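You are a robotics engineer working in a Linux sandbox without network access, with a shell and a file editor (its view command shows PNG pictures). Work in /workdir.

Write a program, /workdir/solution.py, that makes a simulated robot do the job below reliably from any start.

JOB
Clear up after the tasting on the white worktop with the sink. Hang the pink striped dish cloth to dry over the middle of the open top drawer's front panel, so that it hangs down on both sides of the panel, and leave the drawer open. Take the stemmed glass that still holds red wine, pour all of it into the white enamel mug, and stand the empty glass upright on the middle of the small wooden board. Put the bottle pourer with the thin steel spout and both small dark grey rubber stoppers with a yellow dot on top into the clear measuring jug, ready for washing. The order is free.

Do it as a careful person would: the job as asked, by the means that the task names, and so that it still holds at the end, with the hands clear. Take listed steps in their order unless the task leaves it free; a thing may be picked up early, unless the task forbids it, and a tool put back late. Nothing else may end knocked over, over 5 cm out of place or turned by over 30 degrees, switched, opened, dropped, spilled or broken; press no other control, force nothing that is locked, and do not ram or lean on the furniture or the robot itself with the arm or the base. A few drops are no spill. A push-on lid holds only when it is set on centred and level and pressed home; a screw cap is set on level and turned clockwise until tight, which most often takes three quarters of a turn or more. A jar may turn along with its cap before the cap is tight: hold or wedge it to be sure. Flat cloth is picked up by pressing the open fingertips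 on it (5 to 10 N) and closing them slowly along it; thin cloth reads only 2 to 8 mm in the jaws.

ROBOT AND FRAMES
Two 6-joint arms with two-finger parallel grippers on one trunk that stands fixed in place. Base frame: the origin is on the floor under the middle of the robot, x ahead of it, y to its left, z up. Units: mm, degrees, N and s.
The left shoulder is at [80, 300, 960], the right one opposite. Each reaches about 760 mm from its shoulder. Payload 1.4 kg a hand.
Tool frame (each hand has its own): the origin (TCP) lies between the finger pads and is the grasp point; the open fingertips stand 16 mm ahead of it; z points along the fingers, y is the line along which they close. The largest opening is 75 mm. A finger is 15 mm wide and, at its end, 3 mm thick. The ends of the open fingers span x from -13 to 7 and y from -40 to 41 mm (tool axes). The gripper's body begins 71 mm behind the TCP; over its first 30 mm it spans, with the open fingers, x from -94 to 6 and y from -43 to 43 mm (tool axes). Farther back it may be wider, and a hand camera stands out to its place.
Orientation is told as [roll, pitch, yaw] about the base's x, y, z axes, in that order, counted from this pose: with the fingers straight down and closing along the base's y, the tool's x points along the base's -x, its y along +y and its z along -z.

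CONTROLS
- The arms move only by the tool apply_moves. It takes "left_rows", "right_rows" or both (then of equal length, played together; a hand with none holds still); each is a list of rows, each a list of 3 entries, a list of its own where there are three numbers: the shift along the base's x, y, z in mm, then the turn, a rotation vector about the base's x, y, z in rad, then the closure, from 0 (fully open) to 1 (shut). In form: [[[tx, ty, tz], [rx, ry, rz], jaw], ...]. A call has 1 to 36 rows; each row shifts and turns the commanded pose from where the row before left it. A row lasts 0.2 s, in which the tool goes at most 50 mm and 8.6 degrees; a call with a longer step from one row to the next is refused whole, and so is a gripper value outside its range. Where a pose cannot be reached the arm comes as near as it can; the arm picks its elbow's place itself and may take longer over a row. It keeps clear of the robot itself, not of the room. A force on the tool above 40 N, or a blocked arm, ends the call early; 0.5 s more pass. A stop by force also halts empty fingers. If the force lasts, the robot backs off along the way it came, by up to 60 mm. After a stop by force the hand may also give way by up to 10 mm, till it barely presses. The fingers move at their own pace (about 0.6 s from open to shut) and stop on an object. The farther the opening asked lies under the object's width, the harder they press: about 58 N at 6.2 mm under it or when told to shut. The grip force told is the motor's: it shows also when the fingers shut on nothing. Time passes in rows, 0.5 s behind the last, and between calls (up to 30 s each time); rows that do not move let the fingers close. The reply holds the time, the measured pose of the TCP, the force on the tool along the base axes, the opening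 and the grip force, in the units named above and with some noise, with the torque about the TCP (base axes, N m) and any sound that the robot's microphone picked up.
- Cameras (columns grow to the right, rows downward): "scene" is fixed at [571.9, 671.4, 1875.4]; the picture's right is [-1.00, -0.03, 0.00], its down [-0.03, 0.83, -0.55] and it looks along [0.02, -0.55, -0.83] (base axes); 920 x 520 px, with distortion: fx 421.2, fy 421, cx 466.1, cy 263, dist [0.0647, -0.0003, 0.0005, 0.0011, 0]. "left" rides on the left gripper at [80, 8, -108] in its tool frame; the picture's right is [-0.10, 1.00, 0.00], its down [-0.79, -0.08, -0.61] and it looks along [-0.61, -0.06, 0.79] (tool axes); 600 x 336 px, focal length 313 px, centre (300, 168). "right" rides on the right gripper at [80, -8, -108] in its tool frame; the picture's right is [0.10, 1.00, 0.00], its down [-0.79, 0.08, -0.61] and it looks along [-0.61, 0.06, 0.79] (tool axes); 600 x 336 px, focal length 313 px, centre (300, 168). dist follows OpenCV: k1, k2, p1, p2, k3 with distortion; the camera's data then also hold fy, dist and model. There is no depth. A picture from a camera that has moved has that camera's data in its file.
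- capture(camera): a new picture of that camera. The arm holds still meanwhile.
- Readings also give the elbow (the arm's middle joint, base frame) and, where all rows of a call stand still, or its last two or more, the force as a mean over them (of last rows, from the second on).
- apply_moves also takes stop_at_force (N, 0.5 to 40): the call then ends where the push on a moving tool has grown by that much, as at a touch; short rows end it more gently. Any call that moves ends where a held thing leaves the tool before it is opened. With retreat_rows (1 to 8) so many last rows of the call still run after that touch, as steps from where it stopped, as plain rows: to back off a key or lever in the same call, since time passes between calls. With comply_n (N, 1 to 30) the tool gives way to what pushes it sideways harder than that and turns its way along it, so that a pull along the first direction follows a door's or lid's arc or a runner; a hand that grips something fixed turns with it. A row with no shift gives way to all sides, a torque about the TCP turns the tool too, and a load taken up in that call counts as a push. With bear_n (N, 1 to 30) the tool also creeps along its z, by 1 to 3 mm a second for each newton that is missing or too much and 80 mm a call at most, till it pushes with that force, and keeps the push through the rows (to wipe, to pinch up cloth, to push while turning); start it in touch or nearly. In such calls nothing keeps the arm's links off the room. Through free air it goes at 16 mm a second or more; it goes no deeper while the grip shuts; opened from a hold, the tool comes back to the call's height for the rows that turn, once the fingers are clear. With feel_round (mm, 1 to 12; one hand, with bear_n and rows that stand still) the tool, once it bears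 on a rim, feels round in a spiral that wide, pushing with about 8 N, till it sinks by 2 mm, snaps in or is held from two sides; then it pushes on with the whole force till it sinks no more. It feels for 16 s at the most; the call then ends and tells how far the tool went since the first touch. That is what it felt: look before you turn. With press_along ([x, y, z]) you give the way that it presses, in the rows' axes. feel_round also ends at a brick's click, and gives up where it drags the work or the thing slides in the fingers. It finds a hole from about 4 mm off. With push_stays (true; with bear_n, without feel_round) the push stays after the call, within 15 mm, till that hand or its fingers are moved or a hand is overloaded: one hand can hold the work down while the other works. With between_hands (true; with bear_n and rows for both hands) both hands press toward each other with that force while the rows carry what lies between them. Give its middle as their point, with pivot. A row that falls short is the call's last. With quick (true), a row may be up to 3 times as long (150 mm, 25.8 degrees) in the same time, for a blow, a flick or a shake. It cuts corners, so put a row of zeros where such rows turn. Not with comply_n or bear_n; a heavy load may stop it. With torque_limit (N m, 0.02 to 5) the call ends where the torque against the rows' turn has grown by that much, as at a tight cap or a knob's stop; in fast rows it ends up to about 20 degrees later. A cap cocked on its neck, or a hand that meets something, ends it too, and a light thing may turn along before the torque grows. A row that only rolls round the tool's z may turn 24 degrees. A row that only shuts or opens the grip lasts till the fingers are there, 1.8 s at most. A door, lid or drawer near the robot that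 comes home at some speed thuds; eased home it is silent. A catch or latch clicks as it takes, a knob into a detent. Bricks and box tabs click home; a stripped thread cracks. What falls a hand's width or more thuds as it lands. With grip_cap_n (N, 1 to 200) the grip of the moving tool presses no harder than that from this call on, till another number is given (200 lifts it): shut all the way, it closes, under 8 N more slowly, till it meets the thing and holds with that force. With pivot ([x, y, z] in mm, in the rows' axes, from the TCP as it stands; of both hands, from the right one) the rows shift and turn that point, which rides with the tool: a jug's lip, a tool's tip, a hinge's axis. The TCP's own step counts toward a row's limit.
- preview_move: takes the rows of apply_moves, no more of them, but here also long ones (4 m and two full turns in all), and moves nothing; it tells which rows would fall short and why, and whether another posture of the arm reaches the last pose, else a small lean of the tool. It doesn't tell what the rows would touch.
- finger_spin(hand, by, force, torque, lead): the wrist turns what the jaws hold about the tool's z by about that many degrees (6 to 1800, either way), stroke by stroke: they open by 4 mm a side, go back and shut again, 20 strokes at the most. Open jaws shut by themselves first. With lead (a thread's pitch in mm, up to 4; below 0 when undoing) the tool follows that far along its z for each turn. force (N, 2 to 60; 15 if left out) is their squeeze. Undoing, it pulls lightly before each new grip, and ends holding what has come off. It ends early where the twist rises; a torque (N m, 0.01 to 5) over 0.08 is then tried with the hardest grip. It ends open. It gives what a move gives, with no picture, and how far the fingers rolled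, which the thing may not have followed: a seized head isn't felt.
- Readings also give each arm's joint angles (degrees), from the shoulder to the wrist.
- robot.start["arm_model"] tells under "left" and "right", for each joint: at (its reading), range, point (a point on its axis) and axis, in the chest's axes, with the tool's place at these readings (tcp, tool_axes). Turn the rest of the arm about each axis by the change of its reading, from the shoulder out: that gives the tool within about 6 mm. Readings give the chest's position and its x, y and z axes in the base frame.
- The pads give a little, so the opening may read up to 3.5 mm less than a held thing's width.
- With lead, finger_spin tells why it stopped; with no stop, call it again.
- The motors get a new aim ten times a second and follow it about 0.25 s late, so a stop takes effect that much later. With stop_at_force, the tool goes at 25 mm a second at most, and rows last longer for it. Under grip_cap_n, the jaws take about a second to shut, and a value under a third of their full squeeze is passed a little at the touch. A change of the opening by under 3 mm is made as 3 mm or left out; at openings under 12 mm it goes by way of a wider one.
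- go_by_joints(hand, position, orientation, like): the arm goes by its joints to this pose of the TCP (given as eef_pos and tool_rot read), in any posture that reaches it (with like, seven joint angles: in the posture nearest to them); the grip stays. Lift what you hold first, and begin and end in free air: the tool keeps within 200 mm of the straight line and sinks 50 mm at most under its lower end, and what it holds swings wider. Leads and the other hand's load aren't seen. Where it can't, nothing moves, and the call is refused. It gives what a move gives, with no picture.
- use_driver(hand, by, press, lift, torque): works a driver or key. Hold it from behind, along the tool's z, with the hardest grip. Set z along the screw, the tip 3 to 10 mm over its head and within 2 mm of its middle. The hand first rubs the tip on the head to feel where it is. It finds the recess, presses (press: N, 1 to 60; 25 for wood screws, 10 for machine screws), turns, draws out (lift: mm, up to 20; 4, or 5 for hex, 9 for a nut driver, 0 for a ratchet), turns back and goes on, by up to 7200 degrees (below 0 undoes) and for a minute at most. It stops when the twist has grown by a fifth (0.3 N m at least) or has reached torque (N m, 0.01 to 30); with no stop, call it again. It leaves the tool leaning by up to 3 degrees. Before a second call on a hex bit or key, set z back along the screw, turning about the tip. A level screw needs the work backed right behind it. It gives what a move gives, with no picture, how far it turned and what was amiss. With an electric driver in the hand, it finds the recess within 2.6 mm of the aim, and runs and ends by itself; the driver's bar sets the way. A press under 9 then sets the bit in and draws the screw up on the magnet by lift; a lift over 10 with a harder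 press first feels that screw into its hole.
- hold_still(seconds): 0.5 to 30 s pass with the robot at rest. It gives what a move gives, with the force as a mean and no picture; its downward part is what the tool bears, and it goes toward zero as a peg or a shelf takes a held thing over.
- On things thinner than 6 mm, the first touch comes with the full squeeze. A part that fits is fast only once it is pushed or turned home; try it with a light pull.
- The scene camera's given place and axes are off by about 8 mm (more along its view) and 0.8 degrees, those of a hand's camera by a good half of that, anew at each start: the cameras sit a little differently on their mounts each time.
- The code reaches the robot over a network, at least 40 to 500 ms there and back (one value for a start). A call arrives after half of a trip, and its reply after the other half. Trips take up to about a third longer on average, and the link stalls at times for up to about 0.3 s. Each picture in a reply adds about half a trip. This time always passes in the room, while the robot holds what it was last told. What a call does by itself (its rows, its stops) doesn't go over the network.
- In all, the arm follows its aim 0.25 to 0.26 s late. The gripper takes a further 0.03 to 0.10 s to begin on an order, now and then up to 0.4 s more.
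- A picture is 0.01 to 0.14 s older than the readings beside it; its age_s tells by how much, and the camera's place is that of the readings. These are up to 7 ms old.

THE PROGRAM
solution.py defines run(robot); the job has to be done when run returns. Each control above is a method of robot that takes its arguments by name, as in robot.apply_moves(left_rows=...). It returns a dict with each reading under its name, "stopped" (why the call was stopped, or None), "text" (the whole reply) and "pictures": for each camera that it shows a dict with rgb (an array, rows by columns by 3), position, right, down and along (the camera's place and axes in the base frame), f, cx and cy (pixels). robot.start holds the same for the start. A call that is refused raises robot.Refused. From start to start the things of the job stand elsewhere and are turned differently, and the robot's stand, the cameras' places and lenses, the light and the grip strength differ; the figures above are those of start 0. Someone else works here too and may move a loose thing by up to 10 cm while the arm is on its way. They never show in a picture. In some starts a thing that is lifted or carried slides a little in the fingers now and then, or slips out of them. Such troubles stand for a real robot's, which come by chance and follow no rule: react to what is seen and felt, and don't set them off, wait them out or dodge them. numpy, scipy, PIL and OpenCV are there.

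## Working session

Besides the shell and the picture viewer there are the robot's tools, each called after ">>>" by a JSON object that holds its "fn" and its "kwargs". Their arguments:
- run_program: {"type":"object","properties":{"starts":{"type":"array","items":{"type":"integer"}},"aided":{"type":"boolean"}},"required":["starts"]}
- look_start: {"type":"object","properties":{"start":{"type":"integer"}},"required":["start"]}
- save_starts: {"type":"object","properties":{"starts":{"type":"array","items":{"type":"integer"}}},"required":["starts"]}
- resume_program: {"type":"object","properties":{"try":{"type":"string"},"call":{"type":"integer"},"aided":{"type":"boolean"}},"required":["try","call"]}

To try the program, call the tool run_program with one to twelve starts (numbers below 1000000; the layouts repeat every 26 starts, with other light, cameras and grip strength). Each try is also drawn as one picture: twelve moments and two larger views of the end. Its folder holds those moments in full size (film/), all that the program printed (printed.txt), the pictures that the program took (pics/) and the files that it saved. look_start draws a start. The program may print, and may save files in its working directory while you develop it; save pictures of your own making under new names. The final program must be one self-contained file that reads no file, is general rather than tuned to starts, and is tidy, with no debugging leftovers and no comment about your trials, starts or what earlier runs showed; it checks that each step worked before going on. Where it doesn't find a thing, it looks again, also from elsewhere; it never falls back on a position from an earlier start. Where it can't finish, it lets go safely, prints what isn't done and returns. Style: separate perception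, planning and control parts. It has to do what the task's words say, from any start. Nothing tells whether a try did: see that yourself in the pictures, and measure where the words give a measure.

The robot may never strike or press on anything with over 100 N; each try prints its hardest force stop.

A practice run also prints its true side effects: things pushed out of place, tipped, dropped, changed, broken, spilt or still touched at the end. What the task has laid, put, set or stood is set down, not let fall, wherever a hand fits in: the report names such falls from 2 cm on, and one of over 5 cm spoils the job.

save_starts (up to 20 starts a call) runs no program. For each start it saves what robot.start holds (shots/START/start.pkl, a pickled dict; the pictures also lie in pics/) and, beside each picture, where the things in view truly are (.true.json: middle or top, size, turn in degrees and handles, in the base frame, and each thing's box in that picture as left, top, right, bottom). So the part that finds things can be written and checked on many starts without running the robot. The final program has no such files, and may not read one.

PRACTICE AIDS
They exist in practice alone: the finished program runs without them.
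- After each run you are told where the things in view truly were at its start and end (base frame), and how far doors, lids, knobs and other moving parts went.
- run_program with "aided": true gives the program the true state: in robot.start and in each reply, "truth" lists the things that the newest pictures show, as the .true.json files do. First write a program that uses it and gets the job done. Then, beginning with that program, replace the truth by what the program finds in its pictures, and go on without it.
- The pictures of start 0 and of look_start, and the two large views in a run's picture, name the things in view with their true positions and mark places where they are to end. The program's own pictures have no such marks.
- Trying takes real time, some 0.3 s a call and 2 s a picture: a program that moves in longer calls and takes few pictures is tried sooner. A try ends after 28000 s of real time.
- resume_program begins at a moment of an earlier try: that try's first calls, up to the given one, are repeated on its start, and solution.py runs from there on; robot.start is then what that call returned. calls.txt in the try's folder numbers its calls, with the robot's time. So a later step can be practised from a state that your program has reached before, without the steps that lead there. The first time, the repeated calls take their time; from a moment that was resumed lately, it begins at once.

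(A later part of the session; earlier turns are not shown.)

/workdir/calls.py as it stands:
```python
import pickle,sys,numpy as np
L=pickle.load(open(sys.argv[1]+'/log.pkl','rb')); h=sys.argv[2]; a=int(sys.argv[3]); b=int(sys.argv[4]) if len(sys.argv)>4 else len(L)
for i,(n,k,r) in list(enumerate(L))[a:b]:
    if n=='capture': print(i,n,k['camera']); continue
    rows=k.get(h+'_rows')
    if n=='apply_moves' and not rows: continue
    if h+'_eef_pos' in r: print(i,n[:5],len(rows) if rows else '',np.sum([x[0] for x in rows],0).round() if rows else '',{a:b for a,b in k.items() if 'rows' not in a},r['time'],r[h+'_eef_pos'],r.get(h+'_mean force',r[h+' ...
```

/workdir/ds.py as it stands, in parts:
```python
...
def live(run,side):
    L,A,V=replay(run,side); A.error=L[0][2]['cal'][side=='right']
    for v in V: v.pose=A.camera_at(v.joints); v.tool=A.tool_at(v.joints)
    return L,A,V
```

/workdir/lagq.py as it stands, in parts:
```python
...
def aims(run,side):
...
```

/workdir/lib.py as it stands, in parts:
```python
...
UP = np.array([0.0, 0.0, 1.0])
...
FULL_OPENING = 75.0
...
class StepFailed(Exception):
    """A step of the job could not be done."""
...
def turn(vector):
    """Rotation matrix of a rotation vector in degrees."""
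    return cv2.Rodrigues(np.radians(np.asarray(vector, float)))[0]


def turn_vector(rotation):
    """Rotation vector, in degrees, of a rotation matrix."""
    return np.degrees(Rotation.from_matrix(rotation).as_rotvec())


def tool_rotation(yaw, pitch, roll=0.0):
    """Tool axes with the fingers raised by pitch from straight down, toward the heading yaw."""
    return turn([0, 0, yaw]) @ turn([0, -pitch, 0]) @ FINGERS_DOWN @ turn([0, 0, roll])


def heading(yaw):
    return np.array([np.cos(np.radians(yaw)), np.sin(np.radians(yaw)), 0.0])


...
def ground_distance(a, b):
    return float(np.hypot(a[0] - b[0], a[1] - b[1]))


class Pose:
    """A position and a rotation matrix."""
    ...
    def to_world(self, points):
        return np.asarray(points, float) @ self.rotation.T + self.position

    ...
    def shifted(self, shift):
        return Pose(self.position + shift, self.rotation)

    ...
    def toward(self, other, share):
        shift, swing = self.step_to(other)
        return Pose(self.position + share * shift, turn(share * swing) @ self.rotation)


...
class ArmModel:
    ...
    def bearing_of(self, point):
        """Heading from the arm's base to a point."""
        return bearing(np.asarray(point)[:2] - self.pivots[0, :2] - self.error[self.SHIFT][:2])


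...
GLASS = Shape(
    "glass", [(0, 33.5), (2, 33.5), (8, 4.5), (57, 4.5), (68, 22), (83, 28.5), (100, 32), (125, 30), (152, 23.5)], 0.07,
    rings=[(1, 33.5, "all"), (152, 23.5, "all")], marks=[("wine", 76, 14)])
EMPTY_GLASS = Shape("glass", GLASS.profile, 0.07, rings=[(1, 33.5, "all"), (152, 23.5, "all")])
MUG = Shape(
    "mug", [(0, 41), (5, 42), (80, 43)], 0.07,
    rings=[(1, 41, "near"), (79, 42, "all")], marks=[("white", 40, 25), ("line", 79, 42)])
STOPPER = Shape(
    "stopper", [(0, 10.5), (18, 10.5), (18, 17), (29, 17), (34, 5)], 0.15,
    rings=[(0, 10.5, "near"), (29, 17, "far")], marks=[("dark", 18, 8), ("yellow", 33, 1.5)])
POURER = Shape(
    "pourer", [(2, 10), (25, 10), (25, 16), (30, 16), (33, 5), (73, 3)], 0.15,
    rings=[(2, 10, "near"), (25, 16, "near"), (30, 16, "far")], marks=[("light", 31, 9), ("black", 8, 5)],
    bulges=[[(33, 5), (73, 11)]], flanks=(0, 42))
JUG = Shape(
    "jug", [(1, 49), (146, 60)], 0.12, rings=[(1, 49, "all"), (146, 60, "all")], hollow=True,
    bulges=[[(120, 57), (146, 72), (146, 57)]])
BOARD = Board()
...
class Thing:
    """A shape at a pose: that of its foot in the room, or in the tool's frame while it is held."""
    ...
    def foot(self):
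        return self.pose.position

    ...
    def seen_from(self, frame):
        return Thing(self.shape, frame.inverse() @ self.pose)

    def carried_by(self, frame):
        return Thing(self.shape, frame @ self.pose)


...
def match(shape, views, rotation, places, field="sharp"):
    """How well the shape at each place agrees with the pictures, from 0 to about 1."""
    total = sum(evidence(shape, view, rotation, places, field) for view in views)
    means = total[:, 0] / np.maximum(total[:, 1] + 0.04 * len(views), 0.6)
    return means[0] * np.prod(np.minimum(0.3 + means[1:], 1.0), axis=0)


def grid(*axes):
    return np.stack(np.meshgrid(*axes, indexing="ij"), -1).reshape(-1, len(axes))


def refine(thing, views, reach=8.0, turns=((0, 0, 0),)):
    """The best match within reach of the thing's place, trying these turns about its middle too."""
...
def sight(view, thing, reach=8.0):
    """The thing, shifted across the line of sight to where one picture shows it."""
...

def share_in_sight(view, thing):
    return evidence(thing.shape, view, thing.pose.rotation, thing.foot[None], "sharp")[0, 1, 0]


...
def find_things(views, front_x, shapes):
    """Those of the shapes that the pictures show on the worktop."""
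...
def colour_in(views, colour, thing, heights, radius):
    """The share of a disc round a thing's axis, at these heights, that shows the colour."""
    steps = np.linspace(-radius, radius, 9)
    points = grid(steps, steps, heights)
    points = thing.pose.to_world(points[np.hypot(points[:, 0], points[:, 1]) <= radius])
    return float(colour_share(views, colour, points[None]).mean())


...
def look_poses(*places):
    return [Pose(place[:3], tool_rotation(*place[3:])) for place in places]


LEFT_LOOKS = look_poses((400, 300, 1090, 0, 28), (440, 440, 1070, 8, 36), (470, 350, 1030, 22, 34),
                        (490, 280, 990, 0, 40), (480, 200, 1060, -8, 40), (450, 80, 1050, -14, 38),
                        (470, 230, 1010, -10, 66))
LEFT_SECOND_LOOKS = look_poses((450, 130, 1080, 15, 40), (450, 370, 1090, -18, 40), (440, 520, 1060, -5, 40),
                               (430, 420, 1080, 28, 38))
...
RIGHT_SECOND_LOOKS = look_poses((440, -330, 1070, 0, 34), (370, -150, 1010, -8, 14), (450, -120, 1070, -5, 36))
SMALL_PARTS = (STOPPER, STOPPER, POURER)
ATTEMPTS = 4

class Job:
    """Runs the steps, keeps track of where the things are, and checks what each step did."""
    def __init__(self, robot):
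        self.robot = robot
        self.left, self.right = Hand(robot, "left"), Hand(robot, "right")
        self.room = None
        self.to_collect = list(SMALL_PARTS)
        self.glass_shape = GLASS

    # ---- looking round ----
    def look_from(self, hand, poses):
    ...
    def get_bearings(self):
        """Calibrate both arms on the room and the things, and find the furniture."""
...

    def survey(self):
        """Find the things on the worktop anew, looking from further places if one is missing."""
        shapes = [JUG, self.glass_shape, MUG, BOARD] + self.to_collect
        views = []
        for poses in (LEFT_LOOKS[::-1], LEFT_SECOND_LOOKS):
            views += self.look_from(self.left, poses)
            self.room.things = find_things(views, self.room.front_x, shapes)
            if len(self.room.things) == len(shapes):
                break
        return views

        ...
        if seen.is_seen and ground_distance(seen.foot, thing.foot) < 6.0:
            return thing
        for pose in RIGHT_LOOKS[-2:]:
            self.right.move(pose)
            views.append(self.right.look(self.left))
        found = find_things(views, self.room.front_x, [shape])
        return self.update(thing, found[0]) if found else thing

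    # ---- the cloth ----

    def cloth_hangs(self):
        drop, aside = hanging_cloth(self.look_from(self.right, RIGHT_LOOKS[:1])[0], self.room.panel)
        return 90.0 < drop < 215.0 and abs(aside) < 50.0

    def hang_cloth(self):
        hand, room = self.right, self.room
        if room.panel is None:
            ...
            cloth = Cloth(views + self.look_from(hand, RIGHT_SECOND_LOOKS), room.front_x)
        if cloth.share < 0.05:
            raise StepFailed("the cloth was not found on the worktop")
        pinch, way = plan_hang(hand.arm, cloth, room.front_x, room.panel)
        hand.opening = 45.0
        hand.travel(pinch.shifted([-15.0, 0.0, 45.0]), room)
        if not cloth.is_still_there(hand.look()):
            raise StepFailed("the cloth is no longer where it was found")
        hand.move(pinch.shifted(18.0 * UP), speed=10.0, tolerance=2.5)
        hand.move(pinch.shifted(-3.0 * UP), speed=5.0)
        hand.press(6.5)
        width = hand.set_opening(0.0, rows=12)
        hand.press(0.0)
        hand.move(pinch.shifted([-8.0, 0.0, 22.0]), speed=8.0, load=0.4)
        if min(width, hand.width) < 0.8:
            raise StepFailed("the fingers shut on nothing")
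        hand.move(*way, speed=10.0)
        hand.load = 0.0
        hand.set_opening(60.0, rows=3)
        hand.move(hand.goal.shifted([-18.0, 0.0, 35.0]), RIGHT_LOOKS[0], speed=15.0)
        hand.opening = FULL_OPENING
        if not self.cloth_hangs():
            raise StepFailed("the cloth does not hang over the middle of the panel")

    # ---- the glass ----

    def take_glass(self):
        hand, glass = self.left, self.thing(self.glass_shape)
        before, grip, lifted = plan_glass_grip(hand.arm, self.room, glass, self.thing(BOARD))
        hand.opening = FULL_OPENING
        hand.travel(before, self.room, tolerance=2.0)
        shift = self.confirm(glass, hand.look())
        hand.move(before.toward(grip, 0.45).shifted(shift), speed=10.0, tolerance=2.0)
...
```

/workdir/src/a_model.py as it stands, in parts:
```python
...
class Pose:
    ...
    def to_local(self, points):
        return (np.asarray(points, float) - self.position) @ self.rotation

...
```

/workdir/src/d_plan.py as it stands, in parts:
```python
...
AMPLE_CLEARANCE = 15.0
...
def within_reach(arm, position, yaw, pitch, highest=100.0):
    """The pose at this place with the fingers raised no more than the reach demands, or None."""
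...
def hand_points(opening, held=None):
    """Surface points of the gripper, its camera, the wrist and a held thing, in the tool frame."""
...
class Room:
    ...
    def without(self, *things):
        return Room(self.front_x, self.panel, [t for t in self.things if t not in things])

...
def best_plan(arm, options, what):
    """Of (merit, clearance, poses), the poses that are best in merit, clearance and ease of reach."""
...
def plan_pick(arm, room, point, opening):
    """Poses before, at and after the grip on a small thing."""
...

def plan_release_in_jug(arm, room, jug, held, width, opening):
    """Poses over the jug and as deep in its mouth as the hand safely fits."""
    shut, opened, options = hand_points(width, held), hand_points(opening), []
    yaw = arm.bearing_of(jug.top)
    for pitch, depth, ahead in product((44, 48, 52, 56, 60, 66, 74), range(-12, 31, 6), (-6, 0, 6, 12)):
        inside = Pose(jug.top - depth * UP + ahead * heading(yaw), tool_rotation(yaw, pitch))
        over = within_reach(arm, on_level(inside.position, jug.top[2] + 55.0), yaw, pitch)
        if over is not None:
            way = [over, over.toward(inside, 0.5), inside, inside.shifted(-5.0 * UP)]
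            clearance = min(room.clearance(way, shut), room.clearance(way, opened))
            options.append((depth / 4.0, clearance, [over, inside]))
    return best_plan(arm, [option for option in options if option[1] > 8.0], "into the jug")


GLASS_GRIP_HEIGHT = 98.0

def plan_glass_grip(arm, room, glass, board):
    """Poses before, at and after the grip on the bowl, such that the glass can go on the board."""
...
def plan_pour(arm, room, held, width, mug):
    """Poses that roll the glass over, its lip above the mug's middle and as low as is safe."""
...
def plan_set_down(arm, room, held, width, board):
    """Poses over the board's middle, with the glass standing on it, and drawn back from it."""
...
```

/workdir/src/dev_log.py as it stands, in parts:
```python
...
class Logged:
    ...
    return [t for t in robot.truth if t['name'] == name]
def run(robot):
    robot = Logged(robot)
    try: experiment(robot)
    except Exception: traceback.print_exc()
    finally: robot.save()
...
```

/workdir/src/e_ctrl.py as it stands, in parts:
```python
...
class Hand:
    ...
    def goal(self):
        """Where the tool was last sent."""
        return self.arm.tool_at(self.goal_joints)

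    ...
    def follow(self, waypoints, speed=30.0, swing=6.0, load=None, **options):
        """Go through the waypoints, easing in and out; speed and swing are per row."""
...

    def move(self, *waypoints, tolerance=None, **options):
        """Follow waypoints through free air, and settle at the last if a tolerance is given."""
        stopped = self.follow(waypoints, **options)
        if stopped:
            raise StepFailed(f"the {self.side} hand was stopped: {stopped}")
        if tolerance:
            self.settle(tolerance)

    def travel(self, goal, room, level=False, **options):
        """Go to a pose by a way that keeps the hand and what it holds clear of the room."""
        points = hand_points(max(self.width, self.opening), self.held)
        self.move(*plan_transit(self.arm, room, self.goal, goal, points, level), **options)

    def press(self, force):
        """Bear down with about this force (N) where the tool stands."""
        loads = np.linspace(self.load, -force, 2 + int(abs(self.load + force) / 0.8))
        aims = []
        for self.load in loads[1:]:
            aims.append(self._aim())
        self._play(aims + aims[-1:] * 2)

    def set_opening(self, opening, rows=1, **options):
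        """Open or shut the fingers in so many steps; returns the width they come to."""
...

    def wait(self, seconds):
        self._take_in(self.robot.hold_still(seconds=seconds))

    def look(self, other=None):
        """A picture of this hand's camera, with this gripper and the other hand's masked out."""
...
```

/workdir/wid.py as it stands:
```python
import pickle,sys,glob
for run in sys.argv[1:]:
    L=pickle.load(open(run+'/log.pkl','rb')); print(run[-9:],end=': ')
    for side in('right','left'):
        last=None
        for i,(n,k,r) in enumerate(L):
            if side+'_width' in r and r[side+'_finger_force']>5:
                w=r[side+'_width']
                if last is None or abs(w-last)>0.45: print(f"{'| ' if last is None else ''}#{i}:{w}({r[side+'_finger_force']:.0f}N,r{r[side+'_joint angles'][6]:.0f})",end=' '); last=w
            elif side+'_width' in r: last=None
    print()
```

```bash
cd /workdir && cat > ed.py <<'E'
def sub(p, pairs):
    s=open(p).read()
    for a,b in pairs:
        assert a in s,(p,a[:60]); s=s.replace(a,b)
    open(p,'w').write(s)
def between(p,a,b,new):
    s=open(p).read(); i=s.index(a); j=s.index(b,i) if b else len(s); open(p,'w').write(s[:i]+new+s[j:])
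E
python3 - <<'E'
from ed import *
between('src/d_plan.py','def plan_release_in_jug','GLASS_GRIP_HEIGHT =','''def plan_release_in_jug(arm, room, jug, held, width, opening):
    """Poses over the jug and as deep in its mouth as the hand safely fits."""
    points, options = np.vstack([hand_points(width, held), hand_points(opening)]), []
    yaw = arm.bearing_of(jug.top)
    for pitch, ahead in product((44, 48, 52, 58, 66, 74), (0, 6, 12)):
        mouth = Pose(jug.top + ahead * heading(yaw), tool_rotation(yaw, pitch))
        over = within_reach(arm, mouth.position + 55.0 * UP, yaw, pitch)
        depths = np.arange(-18.0, 37.0, 6.0)
        gaps = np.minimum.accumulate(room.gaps([mouth.shifted(-depth * UP) for depth in depths], points))
        options += [(depth / 4.0, min(gap, AMPLE_CLEARANCE), [over, mouth.shifted(-depth * UP)])
                    for depth, gap in zip(depths, gaps[1:]) if over is not None and gap > 8.0]
    return best_plan(arm, options, "into the jug")


''')

# ---------------- perception
between('src/c_find.py','def share_in_sight','def share_in_sight','''def sight_in_hand(view, held, tool):
    """A held thing in the tool's frame, slid and tilted between the fingers as a picture shows it."""
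    slides = grid(np.arange(-8.0, 25.0), [0.0], np.arange(-6.0, 7.0, 1.5))
    best = Thing(held.shape, held.pose, 0.0)
    for tilt in range(-16, 17, 2):
        tilted = Pose(np.zeros(3), turn([0, tilt, 0])) @ held.pose
        pose = tool @ tilted
        scores = match(held.shape, [view], pose.rotation, pose.position + slides @ tool.rotation.T)
        scores *= np.exp(-(tilt / 25.0) ** 2 - (slides[:, 2] / 12.0) ** 2)
        if scores.max() > best.match:
            best = Thing(held.shape, tilted.shifted(slides[scores.argmax()]), scores.max())
    return best


def is_in_place(thing, view):
    """Whether a picture shows the thing where it was found, and nothing more like it nearby."""
    here = refine(thing, [view])
    steps = np.arange(-120.0, 121.0, 3.0)
    shifts = grid(steps, steps, [0.0])
    around = thing.foot + shifts[np.linalg.norm(shifts, axis=1) > 14.0]
    return here.is_seen and here.match > match(thing.shape, [view], thing.pose.rotation, around).max()


''')

between('src/f_job.py','    def survey(self)','    # ---- the cloth','''    def survey(self, poses):
        """Find the things on the worktop anew, looking from further places if one is missing."""
        shapes = [JUG, MUG, BOARD] + [GLASS] * (not self.poured) + list(SMALL_PARTS)
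        kept = [thing for thing in self.room.things if thing.shape is EMPTY_GLASS]
        views = []
        for looks in (poses, LEFT_SECOND_LOOKS):
            views += self.look_from(self.left, looks)
            self.room.things = kept + find_things(views, self.room.front_x, shapes)
            if len(self.room.things) - len(kept) >= len(shapes) - self.parts_in_jug - (self.left.held is not None):
                break
        return views

    def thing(self, *shapes):
        """The thing of one of these shapes; of several, the one farthest to the right."""
        found = [thing for thing in self.room.things if thing.shape in shapes]
        if not found:
            raise StepFailed(f"the {shapes[0].name} was not found")
        return min(found, key=lambda thing: thing.foot[1])

    def update(self, old, new):
        self.room.things = [thing for thing in self.room.things + [new] if thing not in (old, None)]

    def confirm(self, thing):
        """The shift from where a thing was found to where the left hand sees it from close by."""
        seen = sight(self.left.look(), thing)
        shift = seen.foot - thing.foot
        if not seen.is_seen or np.linalg.norm(shift) > 7.5:
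            raise StepFailed(f"the {thing.shape.name} is no longer where it was found")
        return shift

    def stayed(self, thing):
        """Whether the right hand's camera shows a thing in its place; if not, it is found anew."""
        views = [self.right.look(self.left)]
        if is_in_place(thing, views[0]):
            return True
        for pose in WATCHING_LOOKS[::-1]:
            self.right.move(pose)
            views.append(self.right.look(self.left))
        found = find_things(views, self.room.front_x, [thing.shape])
        if not found:
            raise StepFailed(f"the {thing.shape.name} is no longer in sight")
        if ground_distance(found[0].foot, thing.foot) < 10.0:
            return True
        self.update(thing, found[0])
        return False

''')
between('src/f_job.py','    # ---- the glass',None,'''    # ---- gripping ----

    def take(self, thing, poses, opening, widths, force, weight):
        """Pick a thing up with the left hand, by poses before, at and after the grip."""
        hand, (before, grip, lifted) = self.left, poses
        hand.opening = opening
        hand.travel(before, self.room, tolerance=3.5)
        shift = self.confirm(thing)
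        if thing.shape.height > 100.0:
            hand.move(before.toward(grip, 0.45).shifted(shift), speed=10.0, tolerance=3.0)
            shift = self.confirm(thing)
        before, grip, lifted = (pose.shifted(shift) for pose in poses)
        hand.move(grip, speed=8.0, tolerance=3.5)
        if not widths[0] < hand.set_opening(0.0, grip_cap_n=force) < widths[1]:
            hand.set_opening(opening)
            hand.move(before, speed=8.0)
            raise StepFailed(f"the fingers did not close on the {thing.shape.name}")
        hand.held = Thing(thing.shape, thing.pose.shifted(shift)).seen_from(hand.pose)
        self.way_back = lifted, grip, before
        self.update(thing, None)
        hand.move(lifted, speed=8.0, load=weight)

    def put_down(self, over, down, back):
        """Stand what the left hand holds on its place, let go and draw back."""
        hand = self.left
        hand.move(over, speed=10.0)
        hand.move(down.shifted(-2.0 * UP), speed=4.0)
        hand.press(0.6)
        thing = hand.held.carried_by(down)
        self.update(None, thing)
        hand.let_go(FULL_OPENING if thing.shape.radius > 20.0 else PART_OPENING, rows=4)
        hand.move(back, speed=10.0)
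        return thing

    # ---- the glass ----

    def examine_glass(self):
        """See how the glass sits in the fingers, and whether it holds wine."""
        hand = self.left
        view = hand.look()
        seen = sight_in_hand(view, Thing(EMPTY_GLASS, hand.held.pose), hand.pose)
        if seen.is_seen:
            hand.held = seen
        self.poured = colour_in([view], "black", hand.held.carried_by(hand.pose), (70.0, 74.0, 78.0), 10.0) < 0.08

    def pour(self):
        hand = self.left
        for _ in range(ATTEMPTS):
            mug, held = self.thing(MUG), hand.held
            poses = plan_pour(hand.arm, self.room, held, hand.width, mug)
            hand.travel(poses[0], self.room, level=True, speed=12.0, swing=4.0, tolerance=4.0)
            self.examine_glass()
            if self.stayed(mug) and np.linalg.norm(hand.held.top - held.top) < 6.0:
                break
        hand.move(*poses[1:3], speed=8.0, swing=3.0, tolerance=4.0)
        for pose in poses[3:]:
            hand.move(pose, speed=8.0, swing=2.0, load=max(GLASS_WEIGHT, hand.load - 0.15))
            hand.wait(0.8)
        hand.wait(3.0)
        hand.move(*poses[-2::-1], speed=12.0, swing=4.0)

    def set_glass_on_board(self):
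        hand = self.left
        for _ in range(ATTEMPTS):
            board, held = self.thing(BOARD), hand.held
            poses = plan_set_down(hand.arm, self.room, held, hand.width, board)
            hand.travel(poses[0], self.room, level=True, speed=15.0, swing=4.0, tolerance=3.0)
            self.examine_glass()
            if not self.poured:
                raise StepFailed("there is still wine in the glass")
            if self.stayed(board) and np.linalg.norm(hand.held.foot - held.foot) < 5.0:
                break
        glass = self.put_down(*poses)
        seen = sight(hand.look(), glass, 16.0)
        if not seen.is_seen or ground_distance(seen.foot, board.foot) > 22.0:
            raise StepFailed("the glass does not stand on the middle of the board")

    def empty_glass(self):
        hand = self.left
        self.right.travel(WATCHING_LOOKS[0], self.room)
        if hand.held is None:
            glass = self.thing(GLASS, EMPTY_GLASS)
            poses = plan_glass_grip(hand.arm, self.room, glass, self.thing(BOARD))
            self.take(glass, poses, FULL_OPENING, (54.0, 68.0), 30.0, GLASS_WEIGHT + 0.7 * (not self.poured))
            self.examine_glass()
        if not self.poured:
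            self.pour()
        self.set_glass_on_board()

    # ---- the small parts ----

    def drop_in_jug(self):
        hand, jug = self.left, self.thing(JUG)
        hand.travel(plan_look_at_jug(hand.arm, jug), self.room, speed=20.0)
        if not is_in_place(jug, hand.look()):
            raise StepFailed("the jug is no longer where it was found")
        over, inside = plan_release_in_jug(hand.arm, self.room, jug, hand.held, hand.width, RELEASE_OPENING)
        hand.travel(over, self.room, speed=20.0, tolerance=4.0)
        hand.move(over.toward(inside, 0.6), speed=8.0, tolerance=4.0)
        hand.move(inside, speed=5.0)
        hand.let_go(RELEASE_OPENING, rows=2)
        hand.wait(0.5)
        hand.move(over, speed=8.0, tolerance=6.0)
        self.parts_in_jug += 1

    def collect_parts(self):
        hand = self.left
        for _ in range(2 * len(SMALL_PARTS)):
            if hand.held is None:
                hand.opening = FULL_OPENING
                self.survey(SHORT_LOOKS)
                outside = [thing for thing in self.room.things if thing.shape in SMALL_PARTS]
                self.parts_in_jug = min(self.parts_in_jug, len(SMALL_PARTS) - len(outside))
                if self.parts_in_jug == len(SMALL_PARTS):
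                    return
                part = self.thing(*SMALL_PARTS)
                self.thing(JUG)
                poses = plan_pick(hand.arm, self.room.without(part), part.pose.to_world((25.0 if part.shape is STOPPER else 29.0) * UP), PART_OPENING)
                self.take(part, poses, PART_OPENING, (15.0, 38.0), 25.0, 0.2)
            self.drop_in_jug()
        raise StepFailed("the parts do not stay in the jug")

    # ---- the whole ----

    def recover(self, hand):
        """After a step went wrong: free an empty hand and see where the things are now."""
        if hand.held is None:
            hand.let_go(max(hand.opening, PART_OPENING))
        if hand is self.left and (hand.held is None or hand.held.shape in SMALL_PARTS):
            self.survey(LEFT_LOOKS[:6])

    def attempt(self, step, hand):
        """Do a step, beginning it again where it goes wrong; returns whether it is done."""
        for count in range(ATTEMPTS):
            try:
                if count:
                    self.recover(hand)
                step()
                return True
            except (StepFailed, self.robot.Refused) as trouble:
                print(f"Trouble: {trouble}.")
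        return False

    def withdraw(self, hand):
        """Put back whatever the hand still holds, and take it clear of the worktop."""
        if hand.held is not None:
            hand.travel(self.way_back[0], self.room, level=True, speed=12.0, swing=4.0)
            self.put_down(*self.way_back)
        hand.let_go(max(hand.opening, RELEASE_OPENING))
        hand.travel(RESTING_POSES[hand.side], self.room)

    def run(self):
        """Do the job; returns what is not done."""
        self.get_bearings()
        undone = []
        for step, hand, what in (
                (self.hang_cloth, self.right, "hanging the cloth over the drawer's panel"),
                (self.empty_glass, self.left, "emptying the glass and standing it on the board"),
                (self.collect_parts, self.left, "putting the pourer and the stoppers into the jug")):
            if not self.attempt(step, hand):
                undone.append(what)
                self.attempt(lambda: self.withdraw(hand), hand)
        for hand in (self.left, self.right):
            self.attempt(lambda: self.withdraw(hand), hand)
        return undone


def run(robot):
    undone = Job(robot).run()
    print("Not done: " + "; ".join(undone) + "." if undone else "The job is done.")
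''')
sub('src/f_job.py',[
("SMALL_PARTS = (STOPPER, STOPPER, POURER)\n",'''SHORT_LOOKS = LEFT_LOOKS[1:5]
WATCHING_LOOKS = look_poses((490, -160, 1060, 42, 42), (420, -90, 1080, 30, 34), (540, -240, 1050, 50, 44))
RESTING_POSES = {"left": LEFT_LOOKS[0], "right": Pose((380, -300, 1080), tool_rotation(0, 26))}
SMALL_PARTS = (STOPPER, STOPPER, POURER)
PART_OPENING, RELEASE_OPENING = 52.0, 41.0
GLASS_WEIGHT = 1.3
'''),
('''        self.to_collect = list(SMALL_PARTS)
        self.glass_shape = GLASS
''','''        self.poured, self.parts_in_jug, self.way_back = False, 0, None
'''),
('''        hand.load = 0.0
        hand.set_opening(60.0, rows=3)
''','''        hand.let_go(60.0, rows=3)
'''),
("speed=10.0, tolerance=2.5)\n        hand.move(pinch","speed=10.0, tolerance=3.5)\n        hand.move(pinch"),
])
sub('src/d_plan.py',[("def plan_release_in_jug",'''def plan_look_at_jug(arm, jug):
    """A pose just short of the jug from which the hand's camera shows nearly all of it."""
    yaw = arm.bearing_of(jug.top)
    pose = within_reach(arm, jug.top - 115.0 * heading(yaw) + 25.0 * UP, yaw, 24.0)
    if pose is None:
        raise StepFailed("the jug is out of reach")
    return pose


def plan_release_in_jug''')])
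sub('src/e_ctrl.py',[
('''        stopped = self.follow(waypoints, **options)
        if stopped:
''','''        stopped = self.follow(waypoints, **options)
        self._check_hold()
        if stopped:
'''),
('''    def move(self, *waypoints''','''    def _check_hold(self):
        if self.held is not None and self.width < 3.0:
            name, self.held, self.load = self.held.shape.name, None, 0.0
            raise StepFailed(f"the {name} slipped out of the fingers")

    def move(self, *waypoints'''),
('''    def wait(self''','''    def let_go(self, opening, rows=1):
        self.held, self.load = None, 0.0
        if opening != self.opening:
            self.set_opening(opening, rows)

    def wait(self'''),
])
sub('src/dev_log.py',[("def run(robot):\n    robot = Logged(robot)","real_run = run\ndef run(robot):\n    robot = Logged(robot)")])
E
cat > x5.py <<'E'
def spy(owner, name, show):
    f = getattr(owner, name) if not isinstance(owner, dict) else owner[name]
    def g(*a, **k):
        r = f(*a, **k); s = show(r, *a)
        if s: print(' #%d' % (len(ROBOT.log) - 1), name, s, file=DETAIL, flush=True)
        return r
    if isinstance(owner, dict): owner[name] = g
    else: setattr(owner, name, g)
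def th(t): return f'{t.shape.name}{t.foot.round()}{t.match:.2f}'
def setup(robot):
    global ROBOT, DETAIL; ROBOT = robot; DETAIL = open('detail.txt', 'w'); G = globals()
    def bearings(r, J):
        robot.log[0][2]['cal'] = (J.left.arm.error, J.right.arm.error)
        spy(G, 'sight', lambda r, v, t, *a: f'{t.shape.name} {r.foot - t.foot} {r.match:.2f}')
        return f'{J.room.front_x} {J.room.panel} ' + ' '.join(map(th, J.room.things))
    spy(Job, 'get_bearings', bearings)
    spy(G, 'hanging_cloth', lambda r, *a: r)
    spy(G, 'is_in_place', lambda r, t, v: f'{t.shape.name} {r}')
    spy(G, 'sight_in_hand', lambda r, v, h, t: f'{r.match:.2f} {r.middle - h.middle} {turn_vector(r.pose.rotation @ h.pose.rotation.T)[1]:.0f}')
    spy(Hand, 'set_opening', lambda r, h, *a: f'{r} err {h.pose.position - h.goal.position}')
    spy(Hand, 'move', lambda r, h, *a: np.linalg.norm(h.pose.position - h.goal.position) > 7 and f'err {h.pose.position - h.goal.position} at {h.goal.position.round()} e{h.joints[2]:.0f}')
    spy(Job, 'survey', lambda r, J, *a: ' '.join(map(th, J.room.things)))
def experiment(robot):
    setup(robot); real_run(robot)
E
./build.sh src/dev_log.py x5.py; python3 -m pyflakes lib.py 2>/dev/null | head
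```

```text
(no output)
```

>>> {"fn": "run_program", "kwargs": {"starts": [202,205,206,207], "aided": true}}

```text
start 202: the program ran to its end; ended at 385 s after 177 calls; force stops 0; side effects: none; picture: runs/013_start202/film.png
truly, at the start (base frame, mm): dish cloth middle [721.0, -199.0, 911.0], its own corners [[563.0, -354.0, 907.0], [865.0, -357.0, 911.0], [873.0, -53.0, 911.0], [571.0, -51.0, 910.0]], 100% lying open; used tasting glass middle [650.0, 200.0, 986.0], turned 0.0 degrees; enamel mug middle [785.0, 190.0, 950.0], turned 0.0 degrees; wooden box lid middle [728.0, 38.0, 915.0], turned -179.0 degrees; vacuum stopper middle [610.0, 280.0, 927.0], turned 0.0 degrees; measuring jug middle [626.0, 475.0, 984.0], turned 90.0 degrees; vacuum stopper middle [610.0, 340.0, 927.0], turned 0.0 degrees; bottle pourer middle [687.0, 310.0, 948.0], turned 0.0 degrees; top drawer middle [674.0, -209.0, 787.0], slid to 150.0 (shut 0.0, open 475.0); opened wine bottle middle [355.0, -665.0, 1030.0], turned 180.0 degrees; opened wine bottle middle [245.0, -665.0, 1030.0], turned 180.0 degrees
truly, at the end (base frame, mm): dish cloth middle [461.0, -211.0, 820.0], its own corners [[423.0, -335.0, 718.0], [514.0, -329.0, 768.0], [530.0, -101.0, 768.0], [417.0, -96.0, 784.0]], 32% lying open; used tasting glass middle [719.0, 41.0, 996.0], turned -12.0 degrees; enamel mug middle [785.0, 190.0, 950.0], turned 0.0 degrees; wooden box lid middle [728.0, 38.0, 915.0], turned -179.0 degrees; vacuum stopper middle [654.0, 467.0, 932.0], turned -12.0 degrees; measuring jug middle [626.0, 475.0, 984.0], turned 90.0 degrees; vacuum stopper middle [635.0, 440.0, 931.0], turned 49.0 degrees; bottle pourer middle [614.0, 470.0, 934.0], turned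 138.0 degrees; opened wine bottle middle [355.0, -665.0, 1030.0], turned 180.0 degrees; opened wine bottle middle [245.0, -665.0, 1030.0], turned 180.0 degrees; top drawer middle [674.0, -209.0, 787.0], slid to 150.0 (shut 0.0, open 475.0)
truly, parts that move: top drawer slides from 0 (shut) to 475 (open) mm: 150 at the start, 150 to 150 on the way, 150 at the end; kettle switch turns from 0 (shut) to 14 (open) degrees: 0 at the start, 0 to 0 on the way, 0 at the end; spray bottle trigger turns from 0 (shut) to 20 (open) degrees: -0 at the start, -0 to -0 on the way, -0 at the end; tap spout turns from 0 (shut) to 60 (open) degrees: 0 at the start, 0 to 0 on the way, 0 at the end
  [note] 114 heard: thud
The job is done.

start 205: the program ran to its end; ended at 392 s after 191 calls; force stops 0; side effects: none; picture: runs/013_start205/film.png
truly, at the start (base frame, mm): dish cloth middle [721.0, -199.0, 911.0], its own corners [[563.0, -354.0, 907.0], [865.0, -357.0, 911.0], [873.0, -53.0, 911.0], [571.0, -51.0, 910.0]], 100% lying open; used tasting glass middle [650.0, 200.0, 986.0], turned 0.0 degrees; enamel mug middle [785.0, 190.0, 950.0], turned 0.0 degrees; wooden box lid middle [636.0, 53.0, 915.0], turned -74.0 degrees; vacuum stopper middle [610.0, 280.0, 927.0], turned 0.0 degrees; measuring jug middle [626.0, 475.0, 984.0], turned 90.0 degrees; vacuum stopper middle [610.0, 340.0, 927.0], turned 0.0 degrees; bottle pourer middle [687.0, 310.0, 948.0], turned 0.0 degrees; top drawer middle [674.0, -209.0, 787.0], slid to 150.0 (shut 0.0, open 475.0); opened wine bottle middle [355.0, -665.0, 1030.0], turned 180.0 degrees; opened wine bottle middle [245.0, -665.0, 1030.0], turned 180.0 degrees
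truly, at the end (base frame, mm): dish cloth middle [461.0, -211.0, 822.0], its own corners [[432.0, -342.0, 728.0], [530.0, -283.0, 768.0], [537.0, -152.0, 768.0], [423.0, -88.0, 753.0]], 29% lying open; used tasting glass middle [622.0, 60.0, 996.0], turned -17.0 degrees; enamel mug middle [785.0, 190.0, 950.0], turned 0.0 degrees; wooden box lid middle [636.0, 53.0, 915.0], turned -74.0 degrees; vacuum stopper middle [604.0, 455.0, 930.0], turned -19.0 degrees; measuring jug middle [626.0, 475.0, 984.0], turned 90.0 degrees; vacuum stopper middle [610.0, 482.0, 935.0], turned 8.0 degrees; bottle pourer middle [633.0, 446.0, 934.0], turned -4.0 degrees; opened wine bottle middle [355.0, -665.0, 1030.0], turned 180.0 degrees; opened wine bottle middle [245.0, -665.0, 1030.0], turned 180.0 degrees; top drawer middle [674.0, -209.0, 787.0], slid to 150.0 (shut 0.0, open 475.0)
truly, parts that move: top drawer slides from 0 (shut) to 475 (open) mm: 150 at the start, 150 to 150 on the way, 150 at the end; kettle switch turns from 0 (shut) to 14 (open) degrees: 0 at the start, 0 to 0 on the way, 0 at the end; spray bottle trigger turns from 0 (shut) to 20 (open) degrees: -0 at the start, -0 to -0 on the way, -0 at the end; tap spout turns from 0 (shut) to 60 (open) degrees: 0 at the start, 0 to 0 on the way, 0 at the end; tap lever turns from 0 (shut) to 40 (open) degrees: 0 at the start, 0 to 0 on the way, 0 at the end
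  [stopped] 58 stopped in row 5 (left hand): the arm was blocked; the commanded pose is now the measured one
  [note] 122 heard: thud
The job is done.

start 206: the program ran to its end; ended at 367 s after 166 calls; force stops 0; side effects: none; picture: runs/013_start206/film.png
truly, at the start (base frame, mm): dish cloth middle [721.0, -199.0, 911.0], its own corners [[563.0, -354.0, 907.0], [865.0, -357.0, 911.0], [873.0, -53.0, 911.0], [571.0, -51.0, 910.0]], 100% lying open; used tasting glass middle [650.0, 200.0, 986.0], turned 0.0 degrees; enamel mug middle [785.0, 190.0, 950.0], turned 0.0 degrees; wooden box lid middle [688.0, 25.0, 915.0], turned -2.0 degrees; vacuum stopper middle [610.0, 280.0, 927.0], turned 0.0 degrees; measuring jug middle [626.0, 475.0, 984.0], turned 90.0 degrees; vacuum stopper middle [610.0, 340.0, 927.0], turned 0.0 degrees; bottle pourer middle [687.0, 310.0, 948.0], turned 0.0 degrees; top drawer middle [674.0, -209.0, 787.0], slid to 150.0 (shut 0.0, open 475.0); opened wine bottle middle [355.0, -665.0, 1030.0], turned 180.0 degrees; opened wine bottle middle [245.0, -665.0, 1030.0], turned 180.0 degrees
truly, at the end (base frame, mm): dish cloth middle [464.0, -210.0, 821.0], its own corners [[425.0, -250.0, 751.0], [545.0, -292.0, 768.0], [529.0, -146.0, 768.0], [414.0, -107.0, 743.0]], 27% lying open; used tasting glass middle [687.0, 23.0, 996.0], turned -14.0 degrees; enamel mug middle [785.0, 190.0, 950.0], turned 0.0 degrees; wooden box lid middle [688.0, 25.0, 915.0], turned -2.0 degrees; vacuum stopper middle [652.0, 471.0, 932.0], turned -13.0 degrees; measuring jug middle [626.0, 475.0, 984.0], turned 90.0 degrees; vacuum stopper middle [614.0, 447.0, 932.0], turned -30.0 degrees; bottle pourer middle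 [611.0, 475.0, 933.0], turned 91.0 degrees; opened wine bottle middle [355.0, -665.0, 1030.0], turned 180.0 degrees; opened wine bottle middle [245.0, -665.0, 1030.0], turned 180.0 degrees; top drawer middle [674.0, -209.0, 787.0], slid to 150.0 (shut 0.0, open 475.0)
truly, parts that move: top drawer slides from 0 (shut) to 475 (open) mm: 150 at the start, 150 to 150 on the way, 150 at the end; kettle switch turns from 0 (shut) to 14 (open) degrees: 0 at the start, 0 to 0 on the way, 0 at the end; second drawer slides from 0 (shut) to 475 (open) mm: 0 at the start, 0 to 0 on the way, 0 at the end; spray bottle trigger turns from 0 (shut) to 20 (open) degrees: -0 at the start, -0 to -0 on the way, -0 at the end; tap spout turns from 0 (shut) to 60 (open) degrees: 0 at the start, 0 to 0 on the way, 0 at the end
  [note] 109 heard: thud
  [note] 154 heard: thud
The job is done.

start 207: the program ran to its end; ended at 350 s after 164 calls; force stops 0; side effects: none; picture: runs/013_start207/film.png
truly, at the start (base frame, mm): dish cloth middle [721.0, -199.0, 911.0], its own corners [[563.0, -354.0, 907.0], [865.0, -357.0, 911.0], [873.0, -53.0, 911.0], [571.0, -51.0, 910.0]], 100% lying open; used tasting glass middle [650.0, 200.0, 986.0], turned 0.0 degrees; enamel mug middle [785.0, 190.0, 950.0], turned 0.0 degrees; wooden box lid middle [697.0, 21.0, 915.0], turned -14.0 degrees; vacuum stopper middle [610.0, 280.0, 927.0], turned 0.0 degrees; measuring jug middle [626.0, 475.0, 984.0], turned 90.0 degrees; vacuum stopper middle [610.0, 340.0, 927.0], turned 0.0 degrees; bottle pourer middle [687.0, 310.0, 948.0], turned 0.0 degrees; top drawer middle [674.0, -209.0, 787.0], slid to 150.0 (shut 0.0, open 475.0); opened wine bottle middle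 [355.0, -665.0, 1030.0], turned 180.0 degrees; opened wine bottle middle [245.0, -665.0, 1030.0], turned 180.0 degrees
truly, at the end (base frame, mm): dish cloth middle [461.0, -213.0, 819.0], its own corners [[425.0, -338.0, 717.0], [518.0, -319.0, 769.0], [540.0, -112.0, 768.0], [424.0, -193.0, 767.0]], 32% lying open; used tasting glass middle [690.0, 22.0, 996.0], turned -14.0 degrees; enamel mug middle [785.0, 190.0, 950.0], turned 0.0 degrees; wooden box lid middle [697.0, 21.0, 915.0], turned -14.0 degrees; vacuum stopper middle [646.0, 466.0, 932.0], turned -16.0 degrees; measuring jug middle [626.0, 475.0, 984.0], turned 90.0 degrees; vacuum stopper middle [608.0, 475.0, 930.0], turned 66.0 degrees; bottle pourer middle [619.0, 438.0, 934.0], turned -168.0 degrees; opened wine bottle middle [355.0, -665.0, 1030.0], turned 180.0 degrees; opened wine bottle middle [245.0, -665.0, 1030.0], turned 180.0 degrees; top drawer middle [674.0, -209.0, 787.0], slid to 150.0 (shut 0.0, open 475.0)
truly, parts that move: top drawer slides from 0 (shut) to 475 (open) mm: 150 at the start, 150 to 150 on the way, 150 at the end; kettle switch turns from 0 (shut) to 14 (open) degrees: 0 at the start, 0 to 0 on the way, 0 at the end; spray bottle trigger turns from 0 (shut) to 20 (open) degrees: -0 at the start, -0 to -0 on the way, -0 at the end; tap spout turns from 0 (shut) to 60 (open) degrees: 0 at the start, 0 to 0 on the way, 0 at the end
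  [note] 108 heard: thud
The job is done.
```

```bash
cd /workdir; cat runs/013_start205/detail.txt | cut -c1-210; python3 calls.py runs/013_start205 left 49 66 | cut -c1-170; python3 wid.py runs/013_*; grep -h "in_hand" runs/013_start20[267]/detail.txt; grep -h " move" runs/013_start20[267]/detail.txt
```

```text
 #27 get_bearings 577.0 [ 472.3 -209.3  878. ] glass[649. 200. 910.]0.19 mug[766. 189. 910.]0.15 board[635.  53. 910.]0.40 stopper[610. 339. 910.]0.42 stopper[608. 279. 910.]0.39 pourer[685. 310. 910.]0.28 jug[
 #37 move err [ 3.2 -0.8  6.2] at [ 603. -201.  924.] e52
 #39 set_opening 2.2 err [ 2.4 -1.6  4.1]
 #44 set_opening 60.2 err [-1.2 -2.1 -1. ]
 #47 hanging_cloth (186.0, -10.0)
 #50 sight glass [ 0.6 -1.  -2.9] 0.30
 #52 sight glass [ 0.9 -0.5 -2.7] 0.24
 #54 set_opening 62.9 err [-0.1  0.2  2.2]
 #56 sight_in_hand 0.20 [2.  0.  1.5] 0
 #59 sight_in_hand 0.19 [-3.   0.   1.5] 0
 #60 is_in_place mug True
 #81 move err [3.4 0.  8.9] at [ 775.  241. 1081.] e63
 #85 sight_in_hand 0.17 [-2.5  0.   5.4] -6
 #86 is_in_place board True
 #88 sight_in_hand 0.20 [ 3.   0.  -1.5] 0
 #89 is_in_place board True
 #93 set_opening 75.0 err [-0.4  1.1  2. ]
 #94 move err [ 1.2 -1.  11.6] at [ 563.   86. 1022.] e115
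 #95 sight glass [-0.4 -0.1  2.3] 0.24
 #96 move err [ 2.   0.3 13.3] at [ 440.  440. 1070.] e82
 #98 move err [ 2.5 -1.6 12.6] at [ 470.  350. 1030.] e88
 #100 move err [ 2.5 -1.7 18.3] at [490. 280. 990.] e103
 #102 move err [ 2.4 -1.1 15. ] at [ 480.  200. 1060.] e85
 #103 survey glass[633.  54. 917.]1.00 jug[629. 458. 910.]0.23 mug[766. 189. 910.]0.21 board[635.  53. 910.]0.38 stopper[609. 339. 910.]0.40 stopper[609. 279. 910.]0.40 pourer[686. 309. 910.]0.31
 #107 sight stopper [-0.5  2.3 -0.4] 0.39
 #110 set_opening 23.0 err [ 2.6 -0.1  1.8]
 #112 move err [ 2.4  0.3 14.8] at [ 512.  426. 1081.] e37
 #113 is_in_place jug True
 #122 set_opening 40.8 err [-1.  -1.1  3.3]
 #125 move err [ 0.9 -1.  12.7] at [ 440.  440. 1070.] e82
 #127 move err [ 1.4 -1.9 11.4] at [ 470.  350. 1030.] e88
 #129 move err [ 2.9 -1.2 15.6] at [490. 280. 990.] e103
 #131 move err [ 2.7 -2.  13.1] at [ 480.  200. 1060.] e85
 #132 survey glass[633.  54. 917.]1.00 jug[629. 459. 910.]0.22 mug[765. 189. 910.]0.23 board[635.  53. 910.]0.39 stopper[609. 339. 910.]0.40 pourer[686. 309. 910.]0.30
 #136 sight pourer [0.6 2.7 1.8] 0.26
 #138 set_opening 30.9 err [-0.4 -0.8  0.8]
 #140 move err [ 1.2 -0.5 11.7] at [ 513.  426. 1081.] e36
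 #141 is_in_place jug True
 #148 set_opening 41.0 err [-1.  -0.7  0.4]
 #151 move err [ 0.5 -1.2 13.6] at [ 440.  440. 1070.] e81
 #153 move err [ 1.5 -1.9 12.9] at [ 470.  350. 1030.] e88
 #155 move err [ 0.8 -2.5 14.7] at [490. 280. 990.] e104
 #157 move err [ 2.3 -1.9 12.4] at [ 480.  200. 1060.] e85
 #158 survey glass[633.  54. 917.]1.00 jug[629. 459. 910.]0.22 mug[767. 189. 910.]0.22 board[635.  53. 910.]0.39 stopper[610. 339. 910.]0.40
 #162 sight stopper [-1.   1.5 -1. ] 0.42
 #166 set_opening 24.2 err [-1.5 -0.2 -1.9]
 #168 move err [ 1.8  0.1 13.8] at [ 513.  426. 1081.] e37
 #169 is_in_place jug True
 #179 set_opening 41.0 err [-1.5  0.4  4.2]
 #182 move err [ 0.4 -1.5 14.1] at [ 440.  440. 1070.] e81
 #184 move err [ 1.8 -1.3 10.7] at [ 470.  350. 1030.] e88
 #186 move err [ 1.  -1.7 15.3] at [490. 280. 990.] e103
 #188 move err [ 1.6 -1.7 13. ] at [ 480.  200. 1060.] e85
 #189 survey glass[633.  54. 917.]1.00 jug[629. 459. 910.]0.21 mug[767. 189. 910.]0.21 board[635.  53. 910.]0.38
 #190 move err [ 1.  -1.  17.3] at [ 400.  300. 1090.] e78
49 apply 14 [157. -94. -59.] {} 103.9 [559.4, 209.3, 1036.2] [-0.8, 0.1, 1.7] 75.0 0.2 
50 capture left
51 apply 7 [36. -8.  0.] {} 106.2 [592.8, 201.8, 1033.5] [-4.8, 1.3, -0.7] 75.0 0.0 
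52 capture left
53 apply 9 [41. -7.  0.] {} 108.8 [633.5, 194.3, 1035.9] [-4.8, 0.9, 0.2] 75.0 0.1 
54 apply 3 [0. 0. 0.] {'grip_cap_n': 30.0} 110.4 [633.9, 194.5, 1035.4] [-4.3, 0.83, 0.25] 62.9 30.0 
55 apply 9 [-2.  0. 76.] {} 112.8 [633.6, 194.4, 1071.3] [0.0, 0.3, -5.0] 62.9 29.8 
56 capture left
57 apply 31 [118.  46.  31.] {} 123.7 [755.2, 237.4, 1102.6] [7.3, -0.7, -1.2] 62.9 29.5 
58 apply 5 [-3. -4. 12.] {} 125.8 [753.4, 236.4, 1089.9] [-1.0, -1.1, -0.9] 62.9 29.8 stopped in row 5 (left hand): the arm was blocked; the commanded pose is now the mea
59 capture left
60 capture right
61 apply 14 [-4.  9.  9.] {} 130.3 [751.8, 246.4, 1099.8] [-1.0, 0.3, 0.3] 62.9 29.6 
62 apply 5 [ -0.   0. -17.] {} 131.9 [751.4, 246.0, 1085.8] [1.9, 0.3, 1.3] 62.9 29.7 
63 apply 5 [-0.  0. -4.] {} 133.5 [751.2, 245.4, 1082.3] [0.0, 1.1, 0.7] 62.9 29.3 
64 apply 9 [-2.  1. -1.] {} 135.9 [749.3, 245.9, 1075.3] [-0.8, 0.5, -0.7] 62.9 29.4 
65 hold_   {'seconds': 0.8} 137.3 [749.2, 245.6, 1075.1] [0.09, -0.01, -0.47] 62.9 29.5 
_start202: | #40:2.2(56N,r11) | #55:63.0(27N,r-4) | #105:23.0(21N,r9) | #130:31.0(22N,r-4) | #156:23.4(19N,r17) 
_start205: | #39:2.2(48N,r12) | #54:62.9(30N,r3) #81:62.2(26N,r-27) | #110:23.0(23N,r15) | #138:30.9(24N,r3) | #166:24.2(19N,r25) #167:22.9(23N,r26) 
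_start206: | #39:1.9(53N,r13) | #54:63.2(26N,r-1) | #100:22.7(24N,r12) | #123:30.8(21N,r-1) | #146:22.7(24N,r21) 
_start207: | #40:2.0(60N,r10) | #55:62.1(28N,r2) | #100:24.1(18N,r15) #101:22.9(21N,r15) | #122:31.0(23N,r1) | #145:23.2(21N,r23) 
 #57 sight_in_hand 0.19 [1.  0.  1.5] 0
 #60 sight_in_hand 0.18 [-3.9  0.   0.7] 2
 #83 sight_in_hand 0.21 [4.7 0.  1.4] -4
 #86 sight_in_hand 0.20 [0. 0. 0.] 0
 #56 sight_in_hand 0.18 [1.  0.  1.5] 0
 #58 sight_in_hand 0.16 [0. 0. 0.] 0
 #81 sight_in_hand 0.20 [0. 0. 0.] 0
 #57 sight_in_hand 0.20 [1.9 0.  3.9] -2
 #59 sight_in_hand 0.16 [0. 0. 0.] 0
 #81 sight_in_hand 0.20 [ 1.   0.  -1.5] 0
 #69 move err [ 0.8 -0.8 -9.2] at [ 755.  135. 1070.] e58
 #71 move err [ 1.2 -0.4 -9.6] at [ 755.  139. 1077.] e58
 #77 move err [ 0.5 -0.  -8.4] at [ 756.  148. 1094.] e58
 #80 move err [  0.4   1.8 -11.5] at [ 759.  135. 1068.] e47
 #131 move err [ -1.7  -0.1 -12.1] at [673. 309. 965.] e39
 #158 move err [-1.4  1.2  7.3] at [ 514.  429. 1081.] e48
 #67 move err [ 0.7  0.2 -8.8] at [ 750.  138. 1071.] e68
 #69 move err [ 0.8  0.2 -8.7] at [ 751.  142. 1077.] e68
 #71 move err [ 1.1 -0.5 -7.1] at [ 751.  145. 1085.] e67
 #76 move err [  1.   -0.1 -10.1] at [ 754.  137. 1068.] e57
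 #84 move err [-0.  -0.5  7.2] at [ 690.   25. 1019.] e71
 #70 move err [ 0.6 -0.6 -8.2] at [ 760.  143. 1076.] e69
 #72 move err [ 0.8 -0.3 -9.7] at [ 761.  146. 1083.] e68
 #74 move err [ 0.6 -1.6 -7.9] at [ 761.  149. 1086.] e68
```

```bash
cd /workdir && cat > e19.py <<'E'
from lagq import *
for run in sorted(glob.glob('runs/013_*')):
    L,A,V=live(run,'left'); s=run[-3:]
    for v in V:
        if 56<v.width<68:
            t=[t for t in v.truth if 'glass' in t['name']]
            if t: s+=' | %d %s tilt %d pitch %.1f'%(v.call,v.tool.to_local(t[0]['centre']),t[0]['tilt'],np.degrees(np.arccos(-v.tool.rotation[2,2])))
    print(s)
    for side in ('left','right'):
        L,A,O=aims(run,side); d=sorted([(np.linalg.norm(o['aim'].position-o['rd'].position).round(1),o['i']) for o in O])[::-1][:5]; print('   ',side,[(float(a),b) for a,b in d])
L,A,O=aims('runs/013_start205','left')
for o in O:
    if 54<=o['i']<=58: print(o['i'],o['aim'].position-o['rd'].position,o['qa']-o['q'],turn_vector(o['aim'].rotation@o['rd'].rotation.T))
print(L[58][2]['text'][:600])
E
python3 e19.py
```

```text
202 | 57 [21.5  0.1 -0. ] tilt 1 pitch 82.7 | 60 [20.7 -0.5 -3.2] tilt 30 pitch 88.3 | 83 [20.6  0.3 -3.1] tilt 1 pitch 84.8 | 86 [22.1 -0.6 -4.2] tilt 2 pitch 81.1
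    left [(41.0, 69), (40.4, 70), (40.2, 71), (39.9, 72), (39.8, 80)]
    right [(35.4, 40), (35.4, 39), (10.3, 42), (7.5, 37), (7.4, 36)]
205 | 56 [24.4  0.   1.7] tilt 1 pitch 82.6 | 59 [22.6  0.3  0.5] tilt 30 pitch 85.1 | 85 [23.1 -3.   1.2] tilt 1 pitch 83.4 | 88 [24.9 -2.   1.4] tilt 6 pitch 77.5
    left [(35.4, 55), (35.0, 57), (26.7, 92), (24.8, 78), (24.5, 79)]
    right [(37.0, 39), (36.6, 38), (10.8, 41), (6.1, 48), (5.7, 26)]
206 | 56 [22.5 -4.1  2.3] tilt 1 pitch 82.4 | 58 [22.9 -3.2  2.1] tilt 30 pitch 88.0 | 81 [24.  -3.6  3. ] tilt 1 pitch 83.4
    left [(42.1, 80), (41.8, 83), (41.7, 79), (41.2, 76), (40.1, 67)]
    right [(39.1, 39), (38.8, 38), (10.6, 41), (6.5, 28), (6.2, 2)]
207 | 57 [27.2 -0.7  0.3] tilt 1 pitch 82.7 | 59 [26.5  0.6  0.4] tilt 30 pitch 87.0 | 81 [27.2 -4.5  1.2] tilt 3 pitch 80.9
    left [(40.5, 72), (40.2, 73), (38.6, 70), (38.3, 71), (38.0, 74)]
    right [(35.8, 40), (35.3, 39), (11.1, 42), (6.6, 36), (5.7, 2)]
54 [ 2.2 -1.2 -4.2] [ 0.2  0.8 -0.5  0.1  0.3 -0.1] [0.2 0.4 0.1]
55 [ 0.7 -0.7 35.4] [ 0.2 -1.6 -1.4 -2.1  0.3 -0.1] [-0.9 -4.9  0.2]
57 [-3.3  2.  34.8] [-0.1 -1.6 -0.5 -2.9  0.  -0.5] [-0.2 -4.9  0.2]
58 [0. 0. 0.] [0. 0. 0. 0. 0. 0.] [0. 0. 0.]
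time: 125.8
left_eef_pos: [753.4, 236.4, 1089.9]
left_tool_rot: [92.6, -63.2, -95.8]
left_force: [-1.0, -1.1, -0.9]
left_ft_torque: [0.0, -0.04, 0.01]
left_width: 62.9
left_finger_force: 29.8
left_joint angles: [7.9, 44.6, 0.0, 64.5, -20.3, 94.4, -26.8]
left_elbow: [263.2, 271.8, 1148.0]
right_eef_pos: [492.4, -158.1, 1058.4]
right_tool_rot: [2.0, -41.6, 40.1]
right_force: [0.4, -0.1, 0.2]
right_ft_torque: [0.01, 0.03, -0.03]
right_width: 75.0
right_finger_force: 0.3
right_joint angles: [13.1, 16.8, 0.0, 73.7, 51.8, 70.6, -21.1]
right_elbow: [154.0, -278.0, 1213.0]
left joints allow a turn abo
```

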